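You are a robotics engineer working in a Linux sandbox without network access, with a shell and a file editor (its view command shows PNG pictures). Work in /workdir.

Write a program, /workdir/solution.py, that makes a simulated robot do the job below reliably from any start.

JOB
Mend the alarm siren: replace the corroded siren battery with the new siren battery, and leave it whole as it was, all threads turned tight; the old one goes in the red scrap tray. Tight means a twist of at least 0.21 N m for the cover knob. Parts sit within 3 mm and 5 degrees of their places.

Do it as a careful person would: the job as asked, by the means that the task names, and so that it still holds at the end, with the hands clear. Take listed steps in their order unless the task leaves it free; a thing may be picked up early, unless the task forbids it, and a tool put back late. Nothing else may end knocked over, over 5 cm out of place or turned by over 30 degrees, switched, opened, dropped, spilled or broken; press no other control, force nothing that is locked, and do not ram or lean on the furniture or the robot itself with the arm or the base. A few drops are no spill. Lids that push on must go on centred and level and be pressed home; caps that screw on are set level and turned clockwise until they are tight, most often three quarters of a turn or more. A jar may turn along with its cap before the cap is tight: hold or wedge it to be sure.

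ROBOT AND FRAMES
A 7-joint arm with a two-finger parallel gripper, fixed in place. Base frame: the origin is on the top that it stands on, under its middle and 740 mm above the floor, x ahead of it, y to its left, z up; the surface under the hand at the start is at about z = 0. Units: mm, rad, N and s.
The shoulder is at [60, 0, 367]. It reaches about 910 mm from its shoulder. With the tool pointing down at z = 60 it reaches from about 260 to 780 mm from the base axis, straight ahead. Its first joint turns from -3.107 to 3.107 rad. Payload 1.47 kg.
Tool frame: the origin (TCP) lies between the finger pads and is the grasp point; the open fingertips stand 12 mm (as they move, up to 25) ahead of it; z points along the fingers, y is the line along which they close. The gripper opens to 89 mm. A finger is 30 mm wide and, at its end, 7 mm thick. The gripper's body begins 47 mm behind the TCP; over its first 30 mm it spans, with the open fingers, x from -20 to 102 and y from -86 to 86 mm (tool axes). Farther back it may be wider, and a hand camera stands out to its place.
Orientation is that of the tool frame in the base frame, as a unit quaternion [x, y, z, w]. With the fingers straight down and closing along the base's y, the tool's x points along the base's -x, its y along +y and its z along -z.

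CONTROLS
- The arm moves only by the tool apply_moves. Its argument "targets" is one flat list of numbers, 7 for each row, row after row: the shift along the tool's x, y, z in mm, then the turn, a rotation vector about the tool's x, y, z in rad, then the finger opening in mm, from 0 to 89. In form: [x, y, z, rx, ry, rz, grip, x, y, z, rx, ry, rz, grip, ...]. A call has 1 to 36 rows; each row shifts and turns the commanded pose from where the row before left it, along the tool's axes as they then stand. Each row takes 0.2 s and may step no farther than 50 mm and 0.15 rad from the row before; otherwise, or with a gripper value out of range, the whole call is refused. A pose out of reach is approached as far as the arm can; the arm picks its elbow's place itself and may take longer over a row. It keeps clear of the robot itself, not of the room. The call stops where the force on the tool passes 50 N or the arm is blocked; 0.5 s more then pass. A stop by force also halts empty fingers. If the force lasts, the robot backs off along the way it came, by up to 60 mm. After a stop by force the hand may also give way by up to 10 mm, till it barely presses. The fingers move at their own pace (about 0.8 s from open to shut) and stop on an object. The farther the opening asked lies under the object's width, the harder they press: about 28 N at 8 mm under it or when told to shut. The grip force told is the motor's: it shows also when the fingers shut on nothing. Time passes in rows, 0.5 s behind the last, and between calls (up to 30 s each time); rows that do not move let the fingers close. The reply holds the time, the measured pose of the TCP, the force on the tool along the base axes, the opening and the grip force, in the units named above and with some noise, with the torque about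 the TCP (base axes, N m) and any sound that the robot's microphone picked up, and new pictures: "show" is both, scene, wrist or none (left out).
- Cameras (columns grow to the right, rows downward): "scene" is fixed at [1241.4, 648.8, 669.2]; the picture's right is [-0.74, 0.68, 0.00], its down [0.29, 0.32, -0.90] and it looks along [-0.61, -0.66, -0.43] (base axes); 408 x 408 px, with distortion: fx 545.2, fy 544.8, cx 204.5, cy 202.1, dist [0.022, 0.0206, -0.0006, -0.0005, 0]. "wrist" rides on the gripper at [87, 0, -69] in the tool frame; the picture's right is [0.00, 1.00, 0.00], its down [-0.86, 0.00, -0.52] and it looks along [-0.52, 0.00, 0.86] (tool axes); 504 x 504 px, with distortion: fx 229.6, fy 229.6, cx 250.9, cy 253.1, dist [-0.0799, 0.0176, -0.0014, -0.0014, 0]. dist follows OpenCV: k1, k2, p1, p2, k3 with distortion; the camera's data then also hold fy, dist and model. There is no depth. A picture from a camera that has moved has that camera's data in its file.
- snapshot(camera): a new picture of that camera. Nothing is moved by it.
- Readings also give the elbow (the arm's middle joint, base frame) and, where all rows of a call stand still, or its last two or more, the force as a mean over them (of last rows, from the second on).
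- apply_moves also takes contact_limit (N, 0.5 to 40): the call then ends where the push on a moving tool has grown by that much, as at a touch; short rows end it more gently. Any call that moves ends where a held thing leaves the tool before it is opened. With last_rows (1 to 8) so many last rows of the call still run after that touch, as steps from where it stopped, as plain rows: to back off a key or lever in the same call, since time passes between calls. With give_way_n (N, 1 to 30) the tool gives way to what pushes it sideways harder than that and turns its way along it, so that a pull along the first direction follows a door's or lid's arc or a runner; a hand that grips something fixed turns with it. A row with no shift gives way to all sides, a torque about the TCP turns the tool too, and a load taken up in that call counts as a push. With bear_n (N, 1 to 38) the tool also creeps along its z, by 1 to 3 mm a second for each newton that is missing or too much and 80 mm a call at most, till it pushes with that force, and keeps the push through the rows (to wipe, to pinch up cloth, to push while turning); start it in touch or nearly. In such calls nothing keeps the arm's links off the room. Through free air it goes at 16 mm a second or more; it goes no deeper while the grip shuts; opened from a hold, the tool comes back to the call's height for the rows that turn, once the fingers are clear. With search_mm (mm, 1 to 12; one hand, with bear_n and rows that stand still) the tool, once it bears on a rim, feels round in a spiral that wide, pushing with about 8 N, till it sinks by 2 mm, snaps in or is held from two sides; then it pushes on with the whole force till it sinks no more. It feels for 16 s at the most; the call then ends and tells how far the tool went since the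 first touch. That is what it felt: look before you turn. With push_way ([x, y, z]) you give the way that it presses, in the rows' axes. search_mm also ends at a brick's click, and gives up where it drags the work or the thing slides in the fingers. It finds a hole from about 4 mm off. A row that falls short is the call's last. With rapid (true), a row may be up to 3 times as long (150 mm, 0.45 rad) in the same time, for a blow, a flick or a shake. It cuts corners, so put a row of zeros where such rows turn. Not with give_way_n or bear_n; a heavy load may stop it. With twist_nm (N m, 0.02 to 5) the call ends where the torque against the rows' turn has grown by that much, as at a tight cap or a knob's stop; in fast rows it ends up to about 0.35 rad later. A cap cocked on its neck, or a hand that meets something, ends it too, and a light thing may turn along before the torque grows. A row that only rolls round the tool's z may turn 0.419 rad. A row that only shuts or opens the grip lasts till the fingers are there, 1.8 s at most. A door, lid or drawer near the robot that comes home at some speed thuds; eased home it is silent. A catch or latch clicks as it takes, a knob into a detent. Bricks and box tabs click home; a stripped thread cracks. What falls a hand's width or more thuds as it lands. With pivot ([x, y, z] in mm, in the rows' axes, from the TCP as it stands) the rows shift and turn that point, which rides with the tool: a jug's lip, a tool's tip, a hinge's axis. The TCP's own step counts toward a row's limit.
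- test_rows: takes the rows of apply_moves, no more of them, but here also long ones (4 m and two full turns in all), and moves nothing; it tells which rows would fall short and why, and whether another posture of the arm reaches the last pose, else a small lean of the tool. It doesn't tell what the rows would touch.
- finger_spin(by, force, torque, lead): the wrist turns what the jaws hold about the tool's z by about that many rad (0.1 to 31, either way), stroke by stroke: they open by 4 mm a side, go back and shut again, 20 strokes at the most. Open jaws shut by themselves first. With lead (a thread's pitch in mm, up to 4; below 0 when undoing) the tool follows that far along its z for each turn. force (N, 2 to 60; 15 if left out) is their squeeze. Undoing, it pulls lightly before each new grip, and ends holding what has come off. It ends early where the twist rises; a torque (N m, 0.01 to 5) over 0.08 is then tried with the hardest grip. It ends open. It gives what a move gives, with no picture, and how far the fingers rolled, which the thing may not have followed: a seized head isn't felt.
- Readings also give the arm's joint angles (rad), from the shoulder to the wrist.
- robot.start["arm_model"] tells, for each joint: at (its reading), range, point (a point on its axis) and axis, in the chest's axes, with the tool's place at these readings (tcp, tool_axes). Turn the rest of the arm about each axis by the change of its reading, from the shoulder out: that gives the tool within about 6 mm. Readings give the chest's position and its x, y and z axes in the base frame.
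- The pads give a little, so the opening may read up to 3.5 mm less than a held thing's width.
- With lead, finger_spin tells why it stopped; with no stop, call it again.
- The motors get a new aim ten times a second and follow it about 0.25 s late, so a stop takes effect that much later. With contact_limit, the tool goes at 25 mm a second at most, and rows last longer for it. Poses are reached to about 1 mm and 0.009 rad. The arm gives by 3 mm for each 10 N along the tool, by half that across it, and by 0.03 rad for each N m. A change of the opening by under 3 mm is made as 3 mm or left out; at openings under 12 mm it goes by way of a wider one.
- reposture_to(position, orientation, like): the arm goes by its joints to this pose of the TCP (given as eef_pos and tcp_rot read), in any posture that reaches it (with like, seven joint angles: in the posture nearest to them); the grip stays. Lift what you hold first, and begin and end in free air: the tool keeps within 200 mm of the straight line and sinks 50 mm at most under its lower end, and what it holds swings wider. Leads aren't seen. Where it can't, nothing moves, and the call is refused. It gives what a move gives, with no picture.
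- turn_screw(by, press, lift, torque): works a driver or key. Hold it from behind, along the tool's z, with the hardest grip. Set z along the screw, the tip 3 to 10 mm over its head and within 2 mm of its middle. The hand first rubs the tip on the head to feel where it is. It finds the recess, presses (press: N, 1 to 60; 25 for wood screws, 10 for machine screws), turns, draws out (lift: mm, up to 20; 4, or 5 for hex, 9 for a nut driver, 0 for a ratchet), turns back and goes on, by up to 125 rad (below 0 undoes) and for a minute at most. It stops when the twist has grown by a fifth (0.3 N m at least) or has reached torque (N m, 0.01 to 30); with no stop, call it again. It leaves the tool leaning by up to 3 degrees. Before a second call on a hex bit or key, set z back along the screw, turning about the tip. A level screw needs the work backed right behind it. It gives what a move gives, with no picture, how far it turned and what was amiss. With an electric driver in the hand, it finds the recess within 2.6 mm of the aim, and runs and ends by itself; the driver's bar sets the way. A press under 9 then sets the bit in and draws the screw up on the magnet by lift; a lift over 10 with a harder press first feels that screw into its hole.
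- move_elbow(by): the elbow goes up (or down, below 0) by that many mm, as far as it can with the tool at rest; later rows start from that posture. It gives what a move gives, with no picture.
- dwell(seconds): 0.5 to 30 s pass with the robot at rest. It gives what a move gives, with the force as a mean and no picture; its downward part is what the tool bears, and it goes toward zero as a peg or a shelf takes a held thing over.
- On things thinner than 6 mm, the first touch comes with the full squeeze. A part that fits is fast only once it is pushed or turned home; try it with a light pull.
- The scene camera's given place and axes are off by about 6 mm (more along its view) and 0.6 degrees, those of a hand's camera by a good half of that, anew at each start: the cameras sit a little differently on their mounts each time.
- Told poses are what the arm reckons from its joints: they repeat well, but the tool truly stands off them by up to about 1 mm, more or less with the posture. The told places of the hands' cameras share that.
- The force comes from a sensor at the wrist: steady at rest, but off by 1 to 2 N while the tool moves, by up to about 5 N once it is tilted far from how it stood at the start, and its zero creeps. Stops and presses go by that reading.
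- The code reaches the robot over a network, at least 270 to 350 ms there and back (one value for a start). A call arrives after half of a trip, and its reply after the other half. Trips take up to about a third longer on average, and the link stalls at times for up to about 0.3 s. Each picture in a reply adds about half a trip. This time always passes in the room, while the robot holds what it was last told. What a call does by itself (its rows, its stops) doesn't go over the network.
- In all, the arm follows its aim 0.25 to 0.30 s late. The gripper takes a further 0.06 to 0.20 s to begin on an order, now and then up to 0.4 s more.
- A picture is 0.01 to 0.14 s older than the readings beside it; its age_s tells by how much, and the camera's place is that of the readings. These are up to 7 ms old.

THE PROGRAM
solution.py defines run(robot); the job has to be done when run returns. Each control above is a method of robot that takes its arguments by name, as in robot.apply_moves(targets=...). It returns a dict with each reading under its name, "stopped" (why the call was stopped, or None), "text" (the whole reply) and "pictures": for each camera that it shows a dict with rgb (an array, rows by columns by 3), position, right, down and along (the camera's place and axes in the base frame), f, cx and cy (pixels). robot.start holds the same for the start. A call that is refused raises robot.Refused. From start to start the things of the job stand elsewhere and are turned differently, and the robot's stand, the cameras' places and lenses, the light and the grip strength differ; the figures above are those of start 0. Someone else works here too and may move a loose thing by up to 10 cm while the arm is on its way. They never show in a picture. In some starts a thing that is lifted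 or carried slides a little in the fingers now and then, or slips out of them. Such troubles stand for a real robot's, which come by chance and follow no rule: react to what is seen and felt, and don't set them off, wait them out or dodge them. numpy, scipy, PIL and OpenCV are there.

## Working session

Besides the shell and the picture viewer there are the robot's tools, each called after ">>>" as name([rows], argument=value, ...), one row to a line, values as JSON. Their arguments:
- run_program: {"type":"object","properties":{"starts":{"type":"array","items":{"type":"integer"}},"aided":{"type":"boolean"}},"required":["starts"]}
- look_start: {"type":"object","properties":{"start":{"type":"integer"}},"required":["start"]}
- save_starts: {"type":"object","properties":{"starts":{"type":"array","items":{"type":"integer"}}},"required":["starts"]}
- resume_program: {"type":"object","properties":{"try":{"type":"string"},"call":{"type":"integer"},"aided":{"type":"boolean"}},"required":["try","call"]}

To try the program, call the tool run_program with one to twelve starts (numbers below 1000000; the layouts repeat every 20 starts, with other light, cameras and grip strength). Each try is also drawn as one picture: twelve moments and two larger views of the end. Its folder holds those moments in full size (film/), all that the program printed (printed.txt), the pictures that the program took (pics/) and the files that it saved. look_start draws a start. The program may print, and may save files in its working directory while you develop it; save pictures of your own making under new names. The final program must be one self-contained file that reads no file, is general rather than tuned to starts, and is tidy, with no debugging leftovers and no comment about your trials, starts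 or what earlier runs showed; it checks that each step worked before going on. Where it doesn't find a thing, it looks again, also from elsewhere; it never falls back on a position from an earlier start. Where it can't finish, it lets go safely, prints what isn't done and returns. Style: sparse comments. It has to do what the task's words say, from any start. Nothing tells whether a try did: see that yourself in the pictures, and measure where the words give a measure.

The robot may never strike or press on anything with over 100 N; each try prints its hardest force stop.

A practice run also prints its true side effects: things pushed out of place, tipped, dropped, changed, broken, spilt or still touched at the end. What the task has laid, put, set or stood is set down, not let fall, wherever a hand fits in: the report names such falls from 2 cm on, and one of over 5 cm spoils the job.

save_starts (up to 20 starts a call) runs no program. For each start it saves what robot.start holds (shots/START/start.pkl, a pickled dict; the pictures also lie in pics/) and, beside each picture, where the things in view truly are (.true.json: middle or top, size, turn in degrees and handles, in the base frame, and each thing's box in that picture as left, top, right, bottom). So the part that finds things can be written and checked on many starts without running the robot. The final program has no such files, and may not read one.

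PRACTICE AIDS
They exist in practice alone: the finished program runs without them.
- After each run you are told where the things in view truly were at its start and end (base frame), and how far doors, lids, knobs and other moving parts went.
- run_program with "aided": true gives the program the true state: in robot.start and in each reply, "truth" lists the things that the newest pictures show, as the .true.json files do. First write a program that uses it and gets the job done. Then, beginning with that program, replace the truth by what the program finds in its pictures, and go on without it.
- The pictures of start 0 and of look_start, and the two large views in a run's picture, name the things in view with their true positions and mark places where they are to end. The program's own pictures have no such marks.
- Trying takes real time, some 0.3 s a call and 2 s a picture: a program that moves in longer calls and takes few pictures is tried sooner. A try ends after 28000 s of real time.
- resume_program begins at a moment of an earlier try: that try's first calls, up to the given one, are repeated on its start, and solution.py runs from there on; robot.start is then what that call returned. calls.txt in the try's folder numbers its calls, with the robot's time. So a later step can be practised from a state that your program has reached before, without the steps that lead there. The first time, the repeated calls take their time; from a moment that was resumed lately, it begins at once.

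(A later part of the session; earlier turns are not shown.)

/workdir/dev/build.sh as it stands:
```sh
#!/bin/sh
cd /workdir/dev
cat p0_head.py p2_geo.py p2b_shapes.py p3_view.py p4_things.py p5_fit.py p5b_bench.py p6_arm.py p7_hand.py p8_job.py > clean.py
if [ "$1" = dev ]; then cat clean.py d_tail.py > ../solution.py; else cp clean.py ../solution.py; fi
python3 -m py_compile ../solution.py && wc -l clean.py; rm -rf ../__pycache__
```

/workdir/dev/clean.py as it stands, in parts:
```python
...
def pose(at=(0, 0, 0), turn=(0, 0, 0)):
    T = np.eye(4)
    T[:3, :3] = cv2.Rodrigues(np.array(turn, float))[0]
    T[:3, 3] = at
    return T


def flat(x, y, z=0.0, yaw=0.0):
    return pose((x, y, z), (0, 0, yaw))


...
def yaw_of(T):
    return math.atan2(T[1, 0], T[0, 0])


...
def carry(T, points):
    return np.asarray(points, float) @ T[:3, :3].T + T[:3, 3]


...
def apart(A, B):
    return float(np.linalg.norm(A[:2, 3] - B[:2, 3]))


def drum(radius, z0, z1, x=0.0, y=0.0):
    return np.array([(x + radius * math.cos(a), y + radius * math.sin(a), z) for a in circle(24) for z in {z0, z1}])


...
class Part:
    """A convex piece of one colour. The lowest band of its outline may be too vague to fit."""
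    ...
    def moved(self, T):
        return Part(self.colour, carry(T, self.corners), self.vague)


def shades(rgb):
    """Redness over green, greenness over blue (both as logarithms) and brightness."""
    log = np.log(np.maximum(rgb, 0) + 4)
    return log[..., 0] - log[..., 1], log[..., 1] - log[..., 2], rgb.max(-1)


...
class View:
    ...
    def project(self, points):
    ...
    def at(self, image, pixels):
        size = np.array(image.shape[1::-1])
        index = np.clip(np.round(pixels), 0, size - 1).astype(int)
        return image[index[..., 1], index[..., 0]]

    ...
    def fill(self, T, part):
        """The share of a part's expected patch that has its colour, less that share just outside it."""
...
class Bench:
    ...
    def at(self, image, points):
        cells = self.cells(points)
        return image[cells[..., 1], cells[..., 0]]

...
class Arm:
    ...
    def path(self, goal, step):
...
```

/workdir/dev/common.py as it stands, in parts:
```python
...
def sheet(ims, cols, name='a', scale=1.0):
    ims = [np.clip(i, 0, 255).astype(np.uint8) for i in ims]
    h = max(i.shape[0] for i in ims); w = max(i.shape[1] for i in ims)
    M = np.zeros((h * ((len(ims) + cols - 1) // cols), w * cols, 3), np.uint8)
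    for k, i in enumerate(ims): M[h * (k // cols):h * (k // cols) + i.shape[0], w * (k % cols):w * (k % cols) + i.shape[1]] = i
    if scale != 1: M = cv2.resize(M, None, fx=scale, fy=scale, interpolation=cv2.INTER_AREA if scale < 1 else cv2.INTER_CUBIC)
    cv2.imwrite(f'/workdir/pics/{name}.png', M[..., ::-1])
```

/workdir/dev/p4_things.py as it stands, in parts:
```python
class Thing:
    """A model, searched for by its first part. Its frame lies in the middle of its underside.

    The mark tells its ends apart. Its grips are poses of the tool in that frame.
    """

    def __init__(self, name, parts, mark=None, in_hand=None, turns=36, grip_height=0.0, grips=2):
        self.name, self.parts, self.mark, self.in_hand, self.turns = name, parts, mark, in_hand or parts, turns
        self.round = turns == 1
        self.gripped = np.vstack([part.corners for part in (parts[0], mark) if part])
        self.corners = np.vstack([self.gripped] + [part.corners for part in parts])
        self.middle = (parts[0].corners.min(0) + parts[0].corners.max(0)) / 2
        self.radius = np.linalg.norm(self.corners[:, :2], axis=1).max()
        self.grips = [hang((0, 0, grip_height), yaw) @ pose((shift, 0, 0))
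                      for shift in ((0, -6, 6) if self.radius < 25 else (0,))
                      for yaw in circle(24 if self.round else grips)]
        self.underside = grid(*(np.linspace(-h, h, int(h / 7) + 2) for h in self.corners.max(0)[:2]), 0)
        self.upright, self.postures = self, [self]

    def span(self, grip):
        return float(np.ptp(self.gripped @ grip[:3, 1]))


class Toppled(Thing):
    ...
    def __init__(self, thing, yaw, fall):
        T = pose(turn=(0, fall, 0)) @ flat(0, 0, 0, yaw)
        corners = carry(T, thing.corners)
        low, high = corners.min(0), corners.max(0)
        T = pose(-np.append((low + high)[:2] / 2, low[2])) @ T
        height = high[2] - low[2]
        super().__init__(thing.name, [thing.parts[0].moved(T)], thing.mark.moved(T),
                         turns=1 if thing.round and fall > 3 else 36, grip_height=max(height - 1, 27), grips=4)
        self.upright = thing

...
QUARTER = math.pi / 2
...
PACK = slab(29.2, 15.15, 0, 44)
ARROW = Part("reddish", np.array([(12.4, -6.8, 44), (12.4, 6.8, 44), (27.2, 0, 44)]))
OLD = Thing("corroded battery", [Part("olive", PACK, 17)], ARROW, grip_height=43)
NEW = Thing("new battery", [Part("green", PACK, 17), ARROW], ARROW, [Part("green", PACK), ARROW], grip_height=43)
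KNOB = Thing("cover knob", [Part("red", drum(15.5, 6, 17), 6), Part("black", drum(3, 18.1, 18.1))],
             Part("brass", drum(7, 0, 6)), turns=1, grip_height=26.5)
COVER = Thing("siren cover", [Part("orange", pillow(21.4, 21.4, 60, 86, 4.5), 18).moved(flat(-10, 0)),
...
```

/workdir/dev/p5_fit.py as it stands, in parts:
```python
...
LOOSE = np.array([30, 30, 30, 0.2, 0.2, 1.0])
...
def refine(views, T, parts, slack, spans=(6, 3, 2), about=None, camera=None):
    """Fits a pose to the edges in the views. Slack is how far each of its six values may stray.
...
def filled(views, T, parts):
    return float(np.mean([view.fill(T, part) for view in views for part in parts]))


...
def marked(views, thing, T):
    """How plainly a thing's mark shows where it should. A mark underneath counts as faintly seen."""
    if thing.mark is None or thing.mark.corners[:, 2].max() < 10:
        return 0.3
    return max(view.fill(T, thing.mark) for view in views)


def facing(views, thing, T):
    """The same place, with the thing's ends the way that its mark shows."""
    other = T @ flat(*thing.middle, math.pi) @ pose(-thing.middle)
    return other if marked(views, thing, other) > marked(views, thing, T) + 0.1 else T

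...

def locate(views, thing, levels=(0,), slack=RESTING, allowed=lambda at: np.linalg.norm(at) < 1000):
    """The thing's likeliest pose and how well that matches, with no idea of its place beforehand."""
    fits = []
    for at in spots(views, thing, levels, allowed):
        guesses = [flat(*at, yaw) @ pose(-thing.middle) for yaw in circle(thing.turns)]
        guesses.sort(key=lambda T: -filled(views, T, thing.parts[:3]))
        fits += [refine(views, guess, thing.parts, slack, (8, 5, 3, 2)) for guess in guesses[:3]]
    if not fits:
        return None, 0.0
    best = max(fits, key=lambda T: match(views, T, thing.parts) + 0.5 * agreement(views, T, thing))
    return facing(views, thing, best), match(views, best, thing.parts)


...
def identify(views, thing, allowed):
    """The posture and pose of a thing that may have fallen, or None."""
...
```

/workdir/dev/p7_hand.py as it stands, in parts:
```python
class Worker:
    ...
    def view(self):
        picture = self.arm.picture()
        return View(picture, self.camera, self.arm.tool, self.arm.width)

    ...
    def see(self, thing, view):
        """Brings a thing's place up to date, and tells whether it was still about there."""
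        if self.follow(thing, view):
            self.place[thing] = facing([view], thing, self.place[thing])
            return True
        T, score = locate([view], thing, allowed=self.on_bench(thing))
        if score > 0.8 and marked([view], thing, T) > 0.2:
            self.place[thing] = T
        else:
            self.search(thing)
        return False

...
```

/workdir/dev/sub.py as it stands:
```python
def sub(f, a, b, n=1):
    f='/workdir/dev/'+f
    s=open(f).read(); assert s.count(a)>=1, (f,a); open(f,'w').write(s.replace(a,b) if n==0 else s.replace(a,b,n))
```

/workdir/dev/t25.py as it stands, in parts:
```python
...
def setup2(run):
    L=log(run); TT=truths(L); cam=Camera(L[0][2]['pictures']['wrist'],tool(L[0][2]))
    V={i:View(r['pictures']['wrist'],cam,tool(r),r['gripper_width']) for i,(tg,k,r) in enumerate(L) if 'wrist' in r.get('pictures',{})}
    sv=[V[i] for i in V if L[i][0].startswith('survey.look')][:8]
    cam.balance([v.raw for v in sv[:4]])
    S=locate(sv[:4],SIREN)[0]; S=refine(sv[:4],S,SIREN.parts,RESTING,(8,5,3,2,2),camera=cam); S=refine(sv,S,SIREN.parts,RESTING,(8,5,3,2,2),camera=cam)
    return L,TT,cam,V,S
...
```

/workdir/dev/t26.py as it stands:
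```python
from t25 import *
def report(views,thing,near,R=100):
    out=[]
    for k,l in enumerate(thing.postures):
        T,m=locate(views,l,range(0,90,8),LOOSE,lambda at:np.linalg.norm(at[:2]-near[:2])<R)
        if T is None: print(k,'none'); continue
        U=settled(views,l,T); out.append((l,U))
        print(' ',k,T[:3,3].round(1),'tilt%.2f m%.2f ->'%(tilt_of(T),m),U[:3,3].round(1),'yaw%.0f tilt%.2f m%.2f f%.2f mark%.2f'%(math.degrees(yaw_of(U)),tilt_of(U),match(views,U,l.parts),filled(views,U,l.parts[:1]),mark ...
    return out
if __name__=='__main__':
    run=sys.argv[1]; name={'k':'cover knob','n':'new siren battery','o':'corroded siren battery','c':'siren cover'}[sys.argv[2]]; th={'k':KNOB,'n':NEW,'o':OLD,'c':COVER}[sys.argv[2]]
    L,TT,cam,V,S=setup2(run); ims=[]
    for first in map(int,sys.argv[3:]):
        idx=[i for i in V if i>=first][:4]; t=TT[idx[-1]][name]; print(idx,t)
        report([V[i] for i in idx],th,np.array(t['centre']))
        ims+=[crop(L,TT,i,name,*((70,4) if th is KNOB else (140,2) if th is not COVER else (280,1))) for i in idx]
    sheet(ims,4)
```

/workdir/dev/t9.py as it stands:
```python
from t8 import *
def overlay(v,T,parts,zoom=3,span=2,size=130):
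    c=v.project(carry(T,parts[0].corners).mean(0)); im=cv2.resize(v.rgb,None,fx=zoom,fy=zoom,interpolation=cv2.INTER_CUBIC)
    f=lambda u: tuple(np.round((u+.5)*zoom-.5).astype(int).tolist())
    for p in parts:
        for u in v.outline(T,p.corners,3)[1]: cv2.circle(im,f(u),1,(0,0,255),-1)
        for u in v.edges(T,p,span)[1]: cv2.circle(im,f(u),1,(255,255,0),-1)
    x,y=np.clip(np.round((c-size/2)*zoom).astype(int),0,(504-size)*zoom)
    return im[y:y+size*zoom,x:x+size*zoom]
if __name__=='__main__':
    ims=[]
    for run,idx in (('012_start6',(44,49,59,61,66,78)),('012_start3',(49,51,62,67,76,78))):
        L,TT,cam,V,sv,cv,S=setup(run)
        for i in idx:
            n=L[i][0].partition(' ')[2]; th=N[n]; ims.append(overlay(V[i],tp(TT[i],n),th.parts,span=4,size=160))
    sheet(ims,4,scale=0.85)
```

View /workdir/pics/a.png

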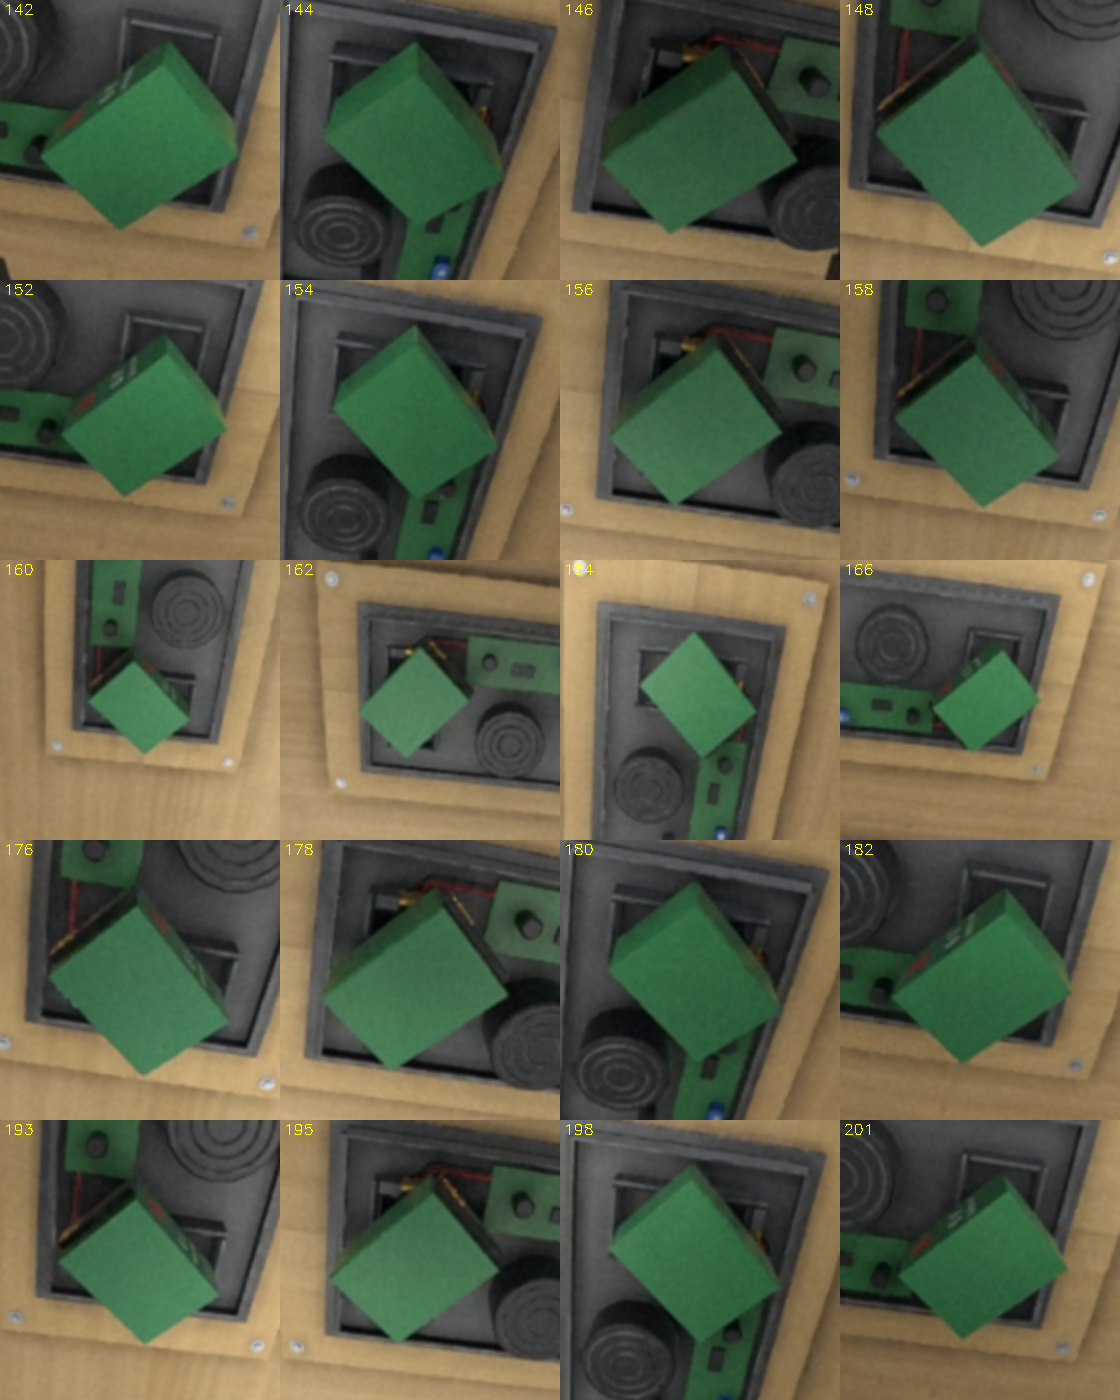

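```bash
cd /workdir/dev; cp -r /workdir/dev /tmp/dev_bak_0820; cat > /tmp/ed.py <<'E'
import sys; sys.path.insert(0,'/workdir/dev')
from sub import sub
sub('p5_fit.py','''def locate(views''','''def nudged(views, T, thing, slack):
    """A rough pose, shifted and turned step by step for as long as that covers the key colour better."""
    best = filled(views, T, thing.parts[:1])
    for size in (8, 8, 8, 4, 4):
        for step in np.diag([1, 1, 1.5, 0, 0, 0.02] * (slack > 0) * size)[[0, 1, 2, 5]]:
            for way in (step, -step) if step.any() else ():
                other = pose(way[:3]) @ T @ pose(thing.middle, way[3:]) @ pose(-thing.middle)
                score = filled(views, other, thing.parts[:1])
                if score > best:
                    T, best = other, score
    return T


def locate(views''')
sub('p5_fit.py','''        fits += [refine(views, guess, thing.parts, slack, (8, 5, 3, 2)) for guess in guesses[:3]]
''','''        guesses = guesses[:3] + [nudged(views, guess, thing, slack) for guess in guesses[:2]]
        fits += [refine(views, guess, thing.parts, slack, (8, 5, 3, 2)) for guess in guesses]
''')
E
python3 /tmp/ed.py; ./build.sh; time python3 t26.py 034_start408 n 142 152 160 176 193 2>&1 | cut -c1-200
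```

```text
1293 clean.py
[142, 144, 146, 148] {'name': 'new siren battery', 'centre': [499.0, -319.0, 47.0], 'size': [30.0, 62.0, 44.0], 'yaw': -57.0, 'tilt': 90, 'foot_top_z': [32.0, 62.0]}
  0 [ 498.1 -315.3   30.8] tilt0.13 m0.31 -> [ 501.2 -318.7   30.6] yaw49 tilt0.00 m0.31 f0.65 mark0.00
  1 [ 510.8 -307.4    4.4] tilt0.02 m0.62 -> [ 509.9 -307.2    4.3] yaw138 tilt0.00 m0.62 f0.67 mark0.00
  2 [ 490.6 -317.8   32.2] tilt0.04 m0.31 -> [ 490.4 -318.    32.2] yaw48 tilt0.00 m0.30 f0.57 mark0.00
  3 [ 510.8 -307.4    4.4] tilt0.02 m0.62 -> [ 509.9 -307.2    4.3] yaw138 tilt0.00 m0.62 f0.67 mark0.00
  4 [ 490.6 -317.8   32.2] tilt0.04 m0.31 -> [ 490.4 -318.    32.2] yaw48 tilt0.00 m0.30 f0.57 mark0.00
  5 [ 497.3 -309.    32.3] tilt0.27 m0.48 -> [ 497.3 -309.    32.3] yaw140 tilt0.27 m0.48 f0.72 mark0.30
[152, 154, 156, 158] {'name': 'new siren battery', 'centre': [499.0, -319.0, 47.0], 'size': [30.0, 62.0, 44.0], 'yaw': -57.0, 'tilt': 90, 'foot_top_z': [32.0, 62.0]}
  0 [ 499.8 -309.9   31.5] tilt0.32 m0.24 -> [ 501.6 -317.1   30.4] yaw-116 tilt0.00 m0.17 f0.66 mark0.00
  1 [ 509.  -308.1    4.2] tilt0.03 m0.64 -> [ 510.1 -307.3    4.2] yaw138 tilt0.00 m0.62 f0.69 mark0.00
  2 [ 500.7 -317.5   32.2] tilt0.01 m0.79 -> [ 500.8 -317.6   32.2] yaw138 tilt0.00 m0.78 f0.90 mark0.39
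  3 [ 509.  -308.1    4.2] tilt0.03 m0.64 -> [ 510.1 -307.3    4.2] yaw138 tilt0.00 m0.62 f0.69 mark0.00
  4 [ 500.7 -317.5   32.2] tilt0.01 m0.79 -> [ 500.8 -317.6   32.2] yaw138 tilt0.00 m0.78 f0.90 mark0.00
  5 [ 503.4 -314.8   32.9] tilt0.02 m0.46 -> [ 502.7 -314.9   32.9] yaw139 tilt0.00 m0.48 f0.65 mark0.30
[160, 162, 164, 166] {'name': 'new siren battery', 'centre': [499.0, -319.0, 47.0], 'size': [30.0, 62.0, 44.0], 'yaw': -57.0, 'tilt': 90, 'foot_top_z': [32.0, 62.0]}
  0 [ 493.4 -323.4   42.5] tilt0.04 m0.43 -> [ 492.  -322.6   42.5] yaw-131 tilt0.00 m0.44 f0.46 mark0.00
  1 [ 484.  -315.7   46. ] tilt0.06 m0.30 -> [ 486.5 -317.3   45.9] yaw-132 tilt0.00 m0.30 f0.47 mark0.00
  2 [ 500.5 -317.9   32.3] tilt0.01 m0.79 -> [ 500.8 -317.8   32.3] yaw-42 tilt0.00 m0.78 f0.90 mark0.00
  3 [ 483.9 -316.1   47.6] tilt0.04 m0.30 -> [ 485.5 -317.5   47.6] yaw48 tilt0.00 m0.33 f0.46 mark0.00
  4 [ 500.5 -317.9   32.3] tilt0.01 m0.77 -> [ 500.8 -317.8   32.3] yaw138 tilt0.00 m0.79 f0.90 mark0.00
  5 [ 492.4 -323.    33.2] tilt0.28 m0.35 -> [ 498.1 -319.3   32.3] yaw-30 tilt0.00 m0.30 f0.55 mark0.30
[176, 178, 180, 182] {'name': 'new siren battery', 'centre': [499.0, -319.0, 47.0], 'size': [30.0, 62.0, 44.0], 'yaw': -57.0, 'tilt': 90, 'foot_top_z': [32.0, 62.0]}
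  0 [ 501.5 -310.2   28.6] tilt0.29 m0.32 -> [ 501.5 -310.2   28.6] yaw-124 tilt0.29 m0.32 f0.68 mark0.00
  1 [ 508.8 -308.1    4. ] tilt0.03 m0.61 -> [ 510.1 -307.3    4. ] yaw138 tilt0.00 m0.63 f0.68 mark0.00
  2 [ 500.6 -317.6   32.1] tilt0.01 m0.84 -> [ 500.8 -317.7   32.1] yaw138 tilt0.00 m0.84 f0.91 mark0.42
  3 [ 508.8 -308.1    4. ] tilt0.03 m0.61 -> [ 510.1 -307.3    4. ] yaw138 tilt0.00 m0.63 f0.68 mark0.00
  4 [ 500.6 -317.6   32.1] tilt0.01 m0.84 -> [ 500.8 -317.7   32.1] yaw138 tilt0.00 m0.84 f0.91 mark0.00
  5 [ 501.5 -310.2   28.6] tilt0.29 m0.42 -> [ 501.5 -310.2   28.6] yaw148 tilt0.29 m0.42 f0.68 mark0.30
[193, 195, 198, 201] {'name': 'new siren battery', 'centre': [499.0, -319.0, 47.0], 'size': [30.0, 62.0, 44.0], 'yaw': -57.0, 'tilt': 90, 'foot_top_z': [32.0, 62.0]}
  0 [ 497.7 -312.9   33.5] tilt0.13 m0.33 -> [ 500.8 -316.4   33.3] yaw49 tilt0.00 m0.33 f0.64 mark0.00
  1 [ 498.8 -314.9   18.6] tilt0.06 m0.54 -> [ 499.6 -317.7   18.6] yaw49 tilt0.00 m0.54 f0.56 mark0.00
  2 [ 500.5 -317.4   32.2] tilt0.01 m0.81 -> [ 500.6 -317.6   32.2] yaw138 tilt0.00 m0.76 f0.91 mark0.61
  3 [ 498.8 -315.    18.7] tilt0.06 m0.54 -> [ 499.6 -317.8   18.6] yaw49 tilt0.00 m0.56 f0.56 mark0.00
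  4 [ 500.5 -317.4   32.2] tilt0.01 m0.81 -> [ 500.6 -317.6   32.2] yaw138 tilt0.00 m0.77 f0.92 mark0.00
  5 [ 497.7 -312.9   33.5] tilt0.13 m0.46 -> [ 501.1 -316.    33.3] yaw139 tilt0.00 m0.47 f0.65 mark0.30
real	1m34.381s
user	1m34.642s
sys	0m0.317s
```

```bash
cd /workdir/dev; time python3 t26.py 034_start403 n 352 378 398 424 451 2>&1 | cut -c1-200
```

```text
[352, 354, 356, 358] {'name': 'new siren battery', 'centre': [545.0, -203.0, 15.0], 'size': [30.0, 62.0, 44.0], 'yaw': -31.0, 'tilt': 90, 'foot_top_z': [0.0, 30.0]}
  0 [ 553.9 -204.6   -1.5] tilt0.35 m0.25 -> [ 546.1 -203.3   -2.9] yaw179 tilt0.00 m0.18 f0.71 mark0.00
  1 [ 529.2 -205.3  -27.9] tilt0.03 m0.75 -> [ 529.4 -206.9  -27.9] yaw103 tilt0.00 m0.73 f0.72 mark0.00
  2 [ 542.9 -203.4    0.1] tilt0.02 m0.99 -> [ 543.  -203.9    0. ] yaw103 tilt0.00 m0.99 f0.96 mark0.00
  3 [ 529.2 -205.3  -27.9] tilt0.03 m0.75 -> [ 529.4 -206.9  -27.9] yaw103 tilt0.00 m0.73 f0.72 mark0.00
  4 [ 542.9 -203.4    0. ] tilt0.02 m0.99 -> [ 543.  -203.9    0. ] yaw103 tilt0.00 m0.99 f0.96 mark0.58
  5 [ 527.7 -198.5  -12.9] tilt0.03 m0.47 -> [ 528.  -199.4  -12.9] yaw12 tilt0.00 m0.47 f0.57 mark0.30
[378, 380, 382, 384] {'name': 'new siren battery', 'centre': [536.0, -203.0, 15.0], 'size': [30.0, 62.0, 44.0], 'yaw': -138.0, 'tilt': 90, 'foot_top_z': [0.0, 30.0]}
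  0 [ 529.8 -205.4    5.5] tilt0.47 m0.26 -> [ 535.3 -196.6    0. ] yaw83 tilt0.00 m0.19 f0.75 mark0.00
  1 [ 537.3 -188.5  -27.6] tilt0.04 m0.65 -> [ 535.9 -187.2  -27.6] yaw1 tilt0.00 m0.64 f0.69 mark0.00
  2 [ 535.9 -201.1    0.3] tilt0.00 m0.99 -> [ 535.9 -201.     0. ] yaw0 tilt0.00 m0.99 f0.98 mark0.00
  3 [ 537.3 -188.5  -27.6] tilt0.04 m0.65 -> [ 535.9 -187.2  -27.6] yaw1 tilt0.00 m0.64 f0.69 mark0.00
  4 [ 535.9 -201.1    0.3] tilt0.00 m0.99 -> [ 535.9 -201.     0. ] yaw0 tilt0.00 m0.99 f0.98 mark0.22
  5 [ 545.6 -199.   -14.4] tilt0.13 m0.48 -> [ 543.1 -201.1  -14.6] yaw-180 tilt0.00 m0.60 f0.64 mark0.30
[398, 400, 402, 404] {'name': 'new siren battery', 'centre': [626.0, -209.0, 15.0], 'size': [30.0, 62.0, 44.0], 'yaw': -156.0, 'tilt': 90, 'foot_top_z': [0.0, 30.0]}
  0 [ 624.7 -208.6    1.3] tilt0.05 m0.37 -> [ 626.4 -208.6    0. ] yaw-105 tilt0.00 m0.37 f0.84 mark0.00
  1 [ 628.3 -207.   -13.2] tilt0.03 m0.72 -> [ 626.8 -206.9  -13.2] yaw75 tilt0.00 m0.72 f0.82 mark0.00
  2 [ 626.7 -207.4    0.1] tilt0.00 m0.98 -> [ 626.6 -207.4    0. ] yaw165 tilt0.00 m0.98 f0.97 mark0.00
  3 [ 629.1 -207.7  -13.2] tilt0.05 m0.72 -> [ 626.8 -206.9  -13.2] yaw75 tilt0.00 m0.72 f0.82 mark0.00
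  4 [ 626.7 -207.4    0.1] tilt0.00 m0.98 -> [ 626.6 -207.4    0. ] yaw165 tilt0.00 m0.98 f0.97 mark0.00
  5 [ 625.1 -214.3    1.4] tilt0.01 m0.59 -> [ 625.1 -213.5    0. ] yaw165 tilt0.00 m0.60 f0.75 mark0.30
[424, 426, 428, 430] {'name': 'new siren battery', 'centre': [569.0, -181.0, 15.0], 'size': [30.0, 62.0, 44.0], 'yaw': 21.0, 'tilt': 90, 'foot_top_z': [0.0, 30.0]}
  0 [ 569.5 -186.2    1.6] tilt0.07 m0.37 -> [ 567.3 -184.8    0. ] yaw70 tilt0.00 m0.36 f0.87 mark0.00
  1 [ 567.1 -182.4  -13.2] tilt0.02 m0.70 -> [ 568.1 -182.8  -13.3] yaw-110 tilt0.00 m0.70 f0.85 mark0.00
  2 [ 568.  -182.8    0.2] tilt0.01 m0.99 -> [ 568.1 -182.8    0. ] yaw160 tilt0.00 m0.99 f0.94 mark0.00
  3 [ 567.1 -182.4  -13.2] tilt0.02 m0.70 -> [ 568.1 -182.8  -13.3] yaw70 tilt0.00 m0.70 f0.85 mark0.00
  4 [ 568.  -182.8    0.2] tilt0.01 m0.99 -> [ 568.1 -182.8    0. ] yaw160 tilt0.00 m0.99 f0.94 mark0.28
  5 [ 570.2 -175.9    1.3] tilt0.01 m0.58 -> [ 570.3 -176.4    0. ] yaw160 tilt0.00 m0.59 f0.79 mark0.30
[451, 453, 455, 457] {'name': 'new siren battery', 'centre': [568.0, -187.0, 15.0], 'size': [30.0, 62.0, 44.0], 'yaw': -159.0, 'tilt': 90, 'foot_top_z': [0.0, 30.0]}
  0 [ 564.8 -182.7    2. ] tilt0.11 m0.36 -> [ 568.4 -184.2    0. ] yaw-110 tilt0.00 m0.35 f0.81 mark0.00
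  1 [ 569.5 -185.4  -13.2] tilt0.03 m0.71 -> [ 568.2 -185.1  -13.2] yaw-110 tilt0.00 m0.69 f0.85 mark0.00
  2 [ 568.1 -185.1    0.2] tilt0.00 m0.98 -> [ 568.1 -185.1    0. ] yaw160 tilt0.00 m0.97 f0.97 mark0.00
  3 [ 569.5 -185.4  -13.2] tilt0.03 m0.71 -> [ 568.2 -185.1  -13.2] yaw70 tilt0.00 m0.69 f0.85 mark0.00
  4 [ 568.1 -185.1    0.2] tilt0.00 m0.98 -> [ 568.1 -185.1    0. ] yaw160 tilt0.00 m0.97 f0.97 mark0.00
  5 [ 569.1 -185.9    1.7] tilt0.03 m0.51 -> [ 568.  -185.3    0. ] yaw159 tilt0.00 m0.49 f0.80 mark0.30
real	1m20.331s
user	1m20.506s
sys	0m0.346s
```

View /workdir/pics/a.png

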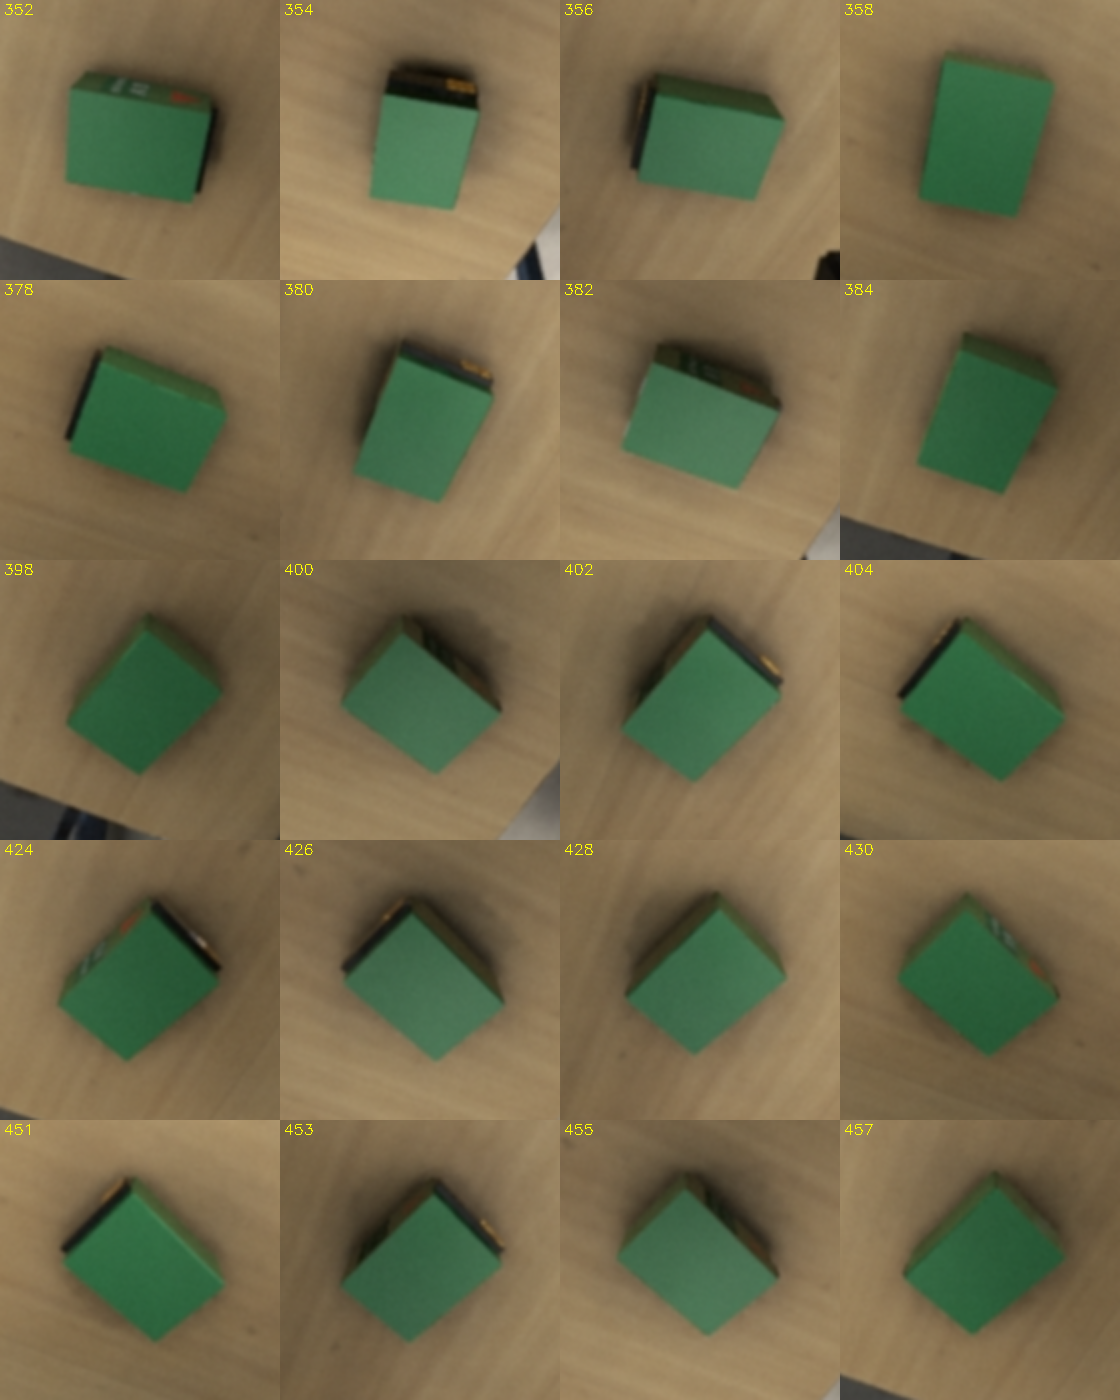

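```bash
cd /workdir/dev; cat > /tmp/ed.py <<'E'
import sys; sys.path.insert(0,'/workdir/dev')
from sub import sub
sub('p5_fit.py','''def nudged(views, T, thing, slack):
    """A rough pose, shifted and turned step by step for as long as that covers the key colour better."""
    best = filled(views, T, thing.parts[:1])
    for size in (8, 8, 8, 4, 4):
        for step in np.diag([1, 1, 1.5, 0, 0, 0.02] * (slack > 0) * size)[[0, 1, 2, 5]]:
            for way in (step, -step) if step.any() else ():
                other = pose(way[:3]) @ T @ pose(thing.middle, way[3:]) @ pose(-thing.middle)
                score = filled(views, other, thing.parts[:1])
                if score > best:
                    T, best = other, score
    return T
''','''def nudged(views, T, thing):
    """A rough pose, shifted and turned step by step wherever that covers the key colour better."""
    best = filled(views, T, thing.parts[:1])
    for size in (8, -8, 8, -8, 8, -8, 4, -4, 4, -4):
        for *shift, yaw in np.diag([1, 1, 1.5, 0.02]) * size:
            other = pose(shift) @ spun(T, thing, yaw)
            score = filled(views, other, thing.parts[:1])
            if score > best:
                T, best = other, score
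    return T
''')
sub('p5_fit.py','''        guesses = guesses[:3] + [nudged(views, guess, thing, slack) for guess in guesses[:2]]
''','''        guesses = guesses[:3]
        if slack is LOOSE:
            guesses[1:] = [nudged(views, spun(guesses[0], thing, yaw), thing) for yaw in (0, QUARTER)]
''')
sub('p5_fit.py','''    """How plainly a thing's mark shows where it should. A mark underneath counts as faintly seen."""
    if thing.mark is None or thing.mark.corners[:, 2].max() < 10:
        return 0.3
    return max(view.fill(T, thing.mark) for view in views)


def facing(views, thing, T):
    """The same place, with the thing's ends the way that its mark shows."""
    other = T @ flat(*thing.middle, math.pi) @ pose(-thing.middle)
''','''    """How plainly a thing's marks show where they should. A mark underneath counts as faintly seen."""
    return sum(0.3 if mark.corners[:, 2].max() < 10 else max(view.fill(T, mark) for view in views)
               for mark in thing.marks)


def spun(T, thing, yaw):
    return T @ flat(*thing.middle, yaw) @ pose(-thing.middle)


def facing(views, thing, T):
    """The same place, with the thing's ends the way that its marks show."""
    other = spun(T, thing, math.pi)
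''')
sub('p4_things.py','The mark tells its ends apart.','The marks tell its ends apart.')
sub('p4_things.py','mark=None, in_hand','marks=(), in_hand')
sub('p4_things.py','self.name, self.parts, self.mark, self.in_hand, self.turns = name, parts, mark,','self.name, self.parts, self.marks, self.in_hand, self.turns = name, parts, marks,')
sub('p4_things.py','for part in (parts[0], mark) if part])','for part in (parts[0], *marks)])')
sub('p4_things.py','thing.mark.moved(T),','[mark.moved(T) for mark in thing.marks],')
sub('p4_things.py','''OLD = Thing("corroded battery", [Part("olive", PACK, 17)], ARROW, grip_height=43)
NEW = Thing("new battery", [Part("green", PACK, 17), ARROW], ARROW, [Part("green", PACK), ARROW], grip_height=43)
''','''CONTACTS = Part("brass", np.array([(32.7, y, z) for y in (-4, 4) for z in (3, 15)]))
OLD = Thing("corroded battery", [Part("olive", PACK, 17)], [ARROW], grip_height=43)
NEW = Thing("new battery", [Part("green", PACK, 17), ARROW], [ARROW, CONTACTS], [Part("green", PACK), ARROW],
            grip_height=43)
''')
sub('p4_things.py','Part("brass", drum(7, 0, 6)), turns','[Part("brass", drum(7, 0, 6))], turns')
sub('p7_hand.py','if score > 0.8 and marked([view], thing, T) > 0.2:','if score > 0.8 and (not thing.marks or marked([view], thing, T) > 0.2):')
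E
python3 /tmp/ed.py; ./build.sh; grep -n "\.mark\b" p*.py
cat > t32.py <<'E'
from t25 import *
run=sys.argv[1]; L,TT,cam,V,S=setup2(run); ims=[]
for first in map(int,sys.argv[2:]):
    idx=[i for i in V if i>=first][:4]; t=TT[idx[-1]]['new siren battery']; views=[V[i] for i in idx]
    import time; t0=time.time()
    l,T=identify(views,NEW,lambda at:np.linalg.norm(at[:2]-t['centre'][:2])<100)
    print(idx,t['centre'],t['yaw'],'->',NEW.postures.index(l),T[:3,3].round(1),'yaw%.0f'%math.degrees(yaw_of(T)),'%.0fs'%(time.time()-t0))
    for k in (2,4):
        for a in (0,math.pi):
            U=flat(*carry(T,l.middle),yaw_of(T)+a)@pose(-NEW.postures[k].middle)
            print('    ',k,round(a),[[round(v.fill(U,m),2) for v in views] for m in NEW.postures[k].marks])
    for v in views:
        c=v.project(carry(T,l.middle)); z=4; im=np.clip(cv2.resize(v.rgb,None,fx=z,fy=z,interpolation=cv2.INTER_CUBIC),0,255).astype(np.uint8)
        for m in l.marks: cv2.polylines(im,[cv2.convexHull(np.round((v.project(carry(T,m.corners))+.5)*z-.5).astype(np.int32))],True,(255,255,255),1)
        x,y=np.clip(np.round((c-50)*z).astype(int),0,404*z); ims.append(cv2.resize(im[y:y+400,x:x+400],(280,280)))
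sheet(ims,4)
E
python3 t32.py 034_start403 352 378 398 424 451
```

```text
1299 clean.py
[352, 354, 356, 358] [545.0, -203.0, 15.0] -31.0 -> 4 [ 544.8 -203.5    0. ] yaw103 12s
     2 0 [[np.float64(0.0), np.float64(0.0), np.float64(0.0), np.float64(0.0)], [np.float64(0.0), np.float64(0.0), np.float64(0.0), np.float64(0.0)]]
     2 3 [[np.float64(0.0), np.float64(0.0), np.float64(0.0), np.float64(0.0)], [np.float64(0.0), np.float64(0.0), np.float64(0.0), np.float64(0.0)]]
     4 0 [[np.float64(0.58), np.float64(0.0), np.float64(0.0), np.float64(0.0)], [np.float64(0.0), np.float64(0.89), np.float64(0.0), np.float64(0.0)]]
     4 3 [[np.float64(0.0), np.float64(0.0), np.float64(0.0), np.float64(0.0)], [np.float64(0.0), np.float64(0.0), np.float64(0.0), np.float64(0.0)]]
[378, 380, 382, 384] [536.0, -203.0, 15.0] -138.0 -> 4 [ 535.9 -202.8    0. ] yaw0 13s
     2 0 [[np.float64(0.0), np.float64(0.0), np.float64(0.0), np.float64(0.0)], [np.float64(0.0), np.float64(0.0), np.float64(0.0), np.float64(0.0)]]
     2 3 [[np.float64(0.0), np.float64(0.0), np.float64(0.0), np.float64(0.0)], [np.float64(0.0), np.float64(0.0), np.float64(0.0), np.float64(0.0)]]
     4 0 [[np.float64(0.0), np.float64(0.0), np.float64(0.25), np.float64(0.0)], [np.float64(0.0), np.float64(0.0), np.float64(0.0), np.float64(0.0)]]
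     4 3 [[np.float64(0.0), np.float64(0.0), np.float64(0.0), np.float64(0.0)], [np.float64(0.0), np.float64(0.0), np.float64(0.0), np.float64(0.0)]]
[398, 400, 402, 404] [626.0, -209.0, 15.0] -156.0 -> 2 [ 626.2 -209.1    0. ] yaw165 13s
     2 0 [[np.float64(0.0), np.float64(0.0), np.float64(0.0), np.float64(0.0)], [np.float64(0.0), np.float64(0.0), np.float64(0.0), np.float64(0.0)]]
     2 3 [[np.float64(0.0), np.float64(0.0), np.float64(0.0), np.float64(0.0)], [np.float64(0.0), np.float64(0.0), np.float64(0.0), np.float64(0.0)]]
     4 0 [[np.float64(0.0), np.float64(0.0), np.float64(0.0), np.float64(0.0)], [np.float64(0.0), np.float64(0.0), np.float64(0.0), np.float64(0.0)]]
     4 3 [[np.float64(0.0), np.float64(0.0), np.float64(0.0), np.float64(0.0)], [np.float64(0.0), np.float64(0.0), np.float64(0.0), np.float64(0.0)]]
[424, 426, 428, 430] [569.0, -181.0, 15.0] 21.0 -> 4 [ 568.7 -181.1    0. ] yaw160 12s
     2 0 [[np.float64(0.0), np.float64(0.0), np.float64(0.0), np.float64(0.0)], [np.float64(0.0), np.float64(0.0), np.float64(0.0), np.float64(0.0)]]
     2 3 [[np.float64(0.0), np.float64(0.0), np.float64(0.0), np.float64(0.0)], [np.float64(0.0), np.float64(0.0), np.float64(0.0), np.float64(0.0)]]
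     4 0 [[np.float64(0.28), np.float64(0.0), np.float64(0.0), np.float64(0.19)], [np.float64(0.0), np.float64(0.0), np.float64(0.0), np.float64(0.0)]]
     4 3 [[np.float64(0.0), np.float64(0.0), np.float64(0.0), np.float64(0.0)], [np.float64(0.0), np.float64(0.0), np.float64(0.0), np.float64(0.0)]]
[451, 453, 455, 457] [568.0, -187.0, 15.0] -159.0 -> 2 [ 567.5 -186.7    0. ] yaw160 12s
     2 0 [[np.float64(0.0), np.float64(0.0), np.float64(0.0), np.float64(0.0)], [np.float64(0.0), np.float64(0.0), np.float64(0.0), np.float64(0.0)]]
     2 3 [[np.float64(0.0), np.float64(0.0), np.float64(0.0), np.float64(0.0)], [np.float64(0.0), np.float64(0.0), np.float64(0.0), np.float64(0.0)]]
     4 0 [[np.float64(0.0), np.float64(0.0), np.float64(0.0), np.float64(0.0)], [np.float64(0.0), np.float64(0.0), np.float64(0.0), np.float64(0.0)]]
     4 3 [[np.float64(0.0), np.float64(0.0), np.float64(0.0), np.float64(0.0)], [np.float64(0.0), np.float64(0.0), np.float64(0.0), np.float64(0.0)]]
```

```bash
cd /workdir/dev; cat > t33.py <<'E'
from t25 import *
L,TT,cam,V,S=setup2('034_start403'); l=NEW.postures[4]; ims=[]
for i,T in ((354,flat(544.8,-203.5,0,math.radians(103))),(380,flat(535.9,-202.8,0,0)),(402,flat(626.2,-209.1,0,math.radians(165))),(404,flat(626.2,-209.1,0,math.radians(165))),(424,flat(568.7,-181.1,0,math.radians(160))),(453,flat(567.5,-186.7,0,math.radians(160)))):
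    v=V[i]; m=l.marks[1]; px=v.project(carry(T,m.corners)); c=px.mean(0); z=10
    rgb=v.at(v.rgb,c); print(i,rgb.round(),np.round(shades(rgb),2))
    im=np.clip(cv2.resize(v.rgb*1.5,None,fx=z,fy=z,interpolation=cv2.INTER_NEAREST),0,255).astype(np.uint8)
    cv2.polylines(im,[cv2.convexHull(np.round((px+.5)*z-.5).astype(np.int32))],True,(255,255,255),1)
    x,y=np.round((c-14)*z).astype(int); ims.append(im[y:y+280,x:x+280])
    x,y=np.round(c).astype(int); p=v.rgb[y-5:y+6,x-5:x+6].reshape(-1,3); p=p[np.argsort(-p[:,0]+p[:,2])[:8]].mean(0); print('   best',p.round(),np.round(shades(p),2))
sheet(ims,3)
E
python3 t33.py
```

```text
354 [96. 66. 25.] [ 0.35  0.9  96.22]
   best [96. 66. 23.] [ 0.36  0.96 95.68]
380 [108.  84.  46.] [  0.25   0.56 108.3 ]
   best [120.  92.  53.] [  0.26   0.53 120.47]
402 [ 57. 102.  71.] [ -0.56   0.35 102.33]
   best [65. 81. 54.] [-0.21  0.37 80.86]
404 [42. 95. 58.] [-0.77  0.47 95.2 ]
   best [69. 87. 57.] [-0.22  0.41 87.28]
424 [70. 54. 32.] [ 0.26  0.48 70.49]
   best [79. 62. 38.] [ 0.23  0.45 78.69]
453 [53. 95. 65.] [-0.55  0.36 94.76]
   best [59. 68. 44.] [-0.13  0.41 68.39]
```

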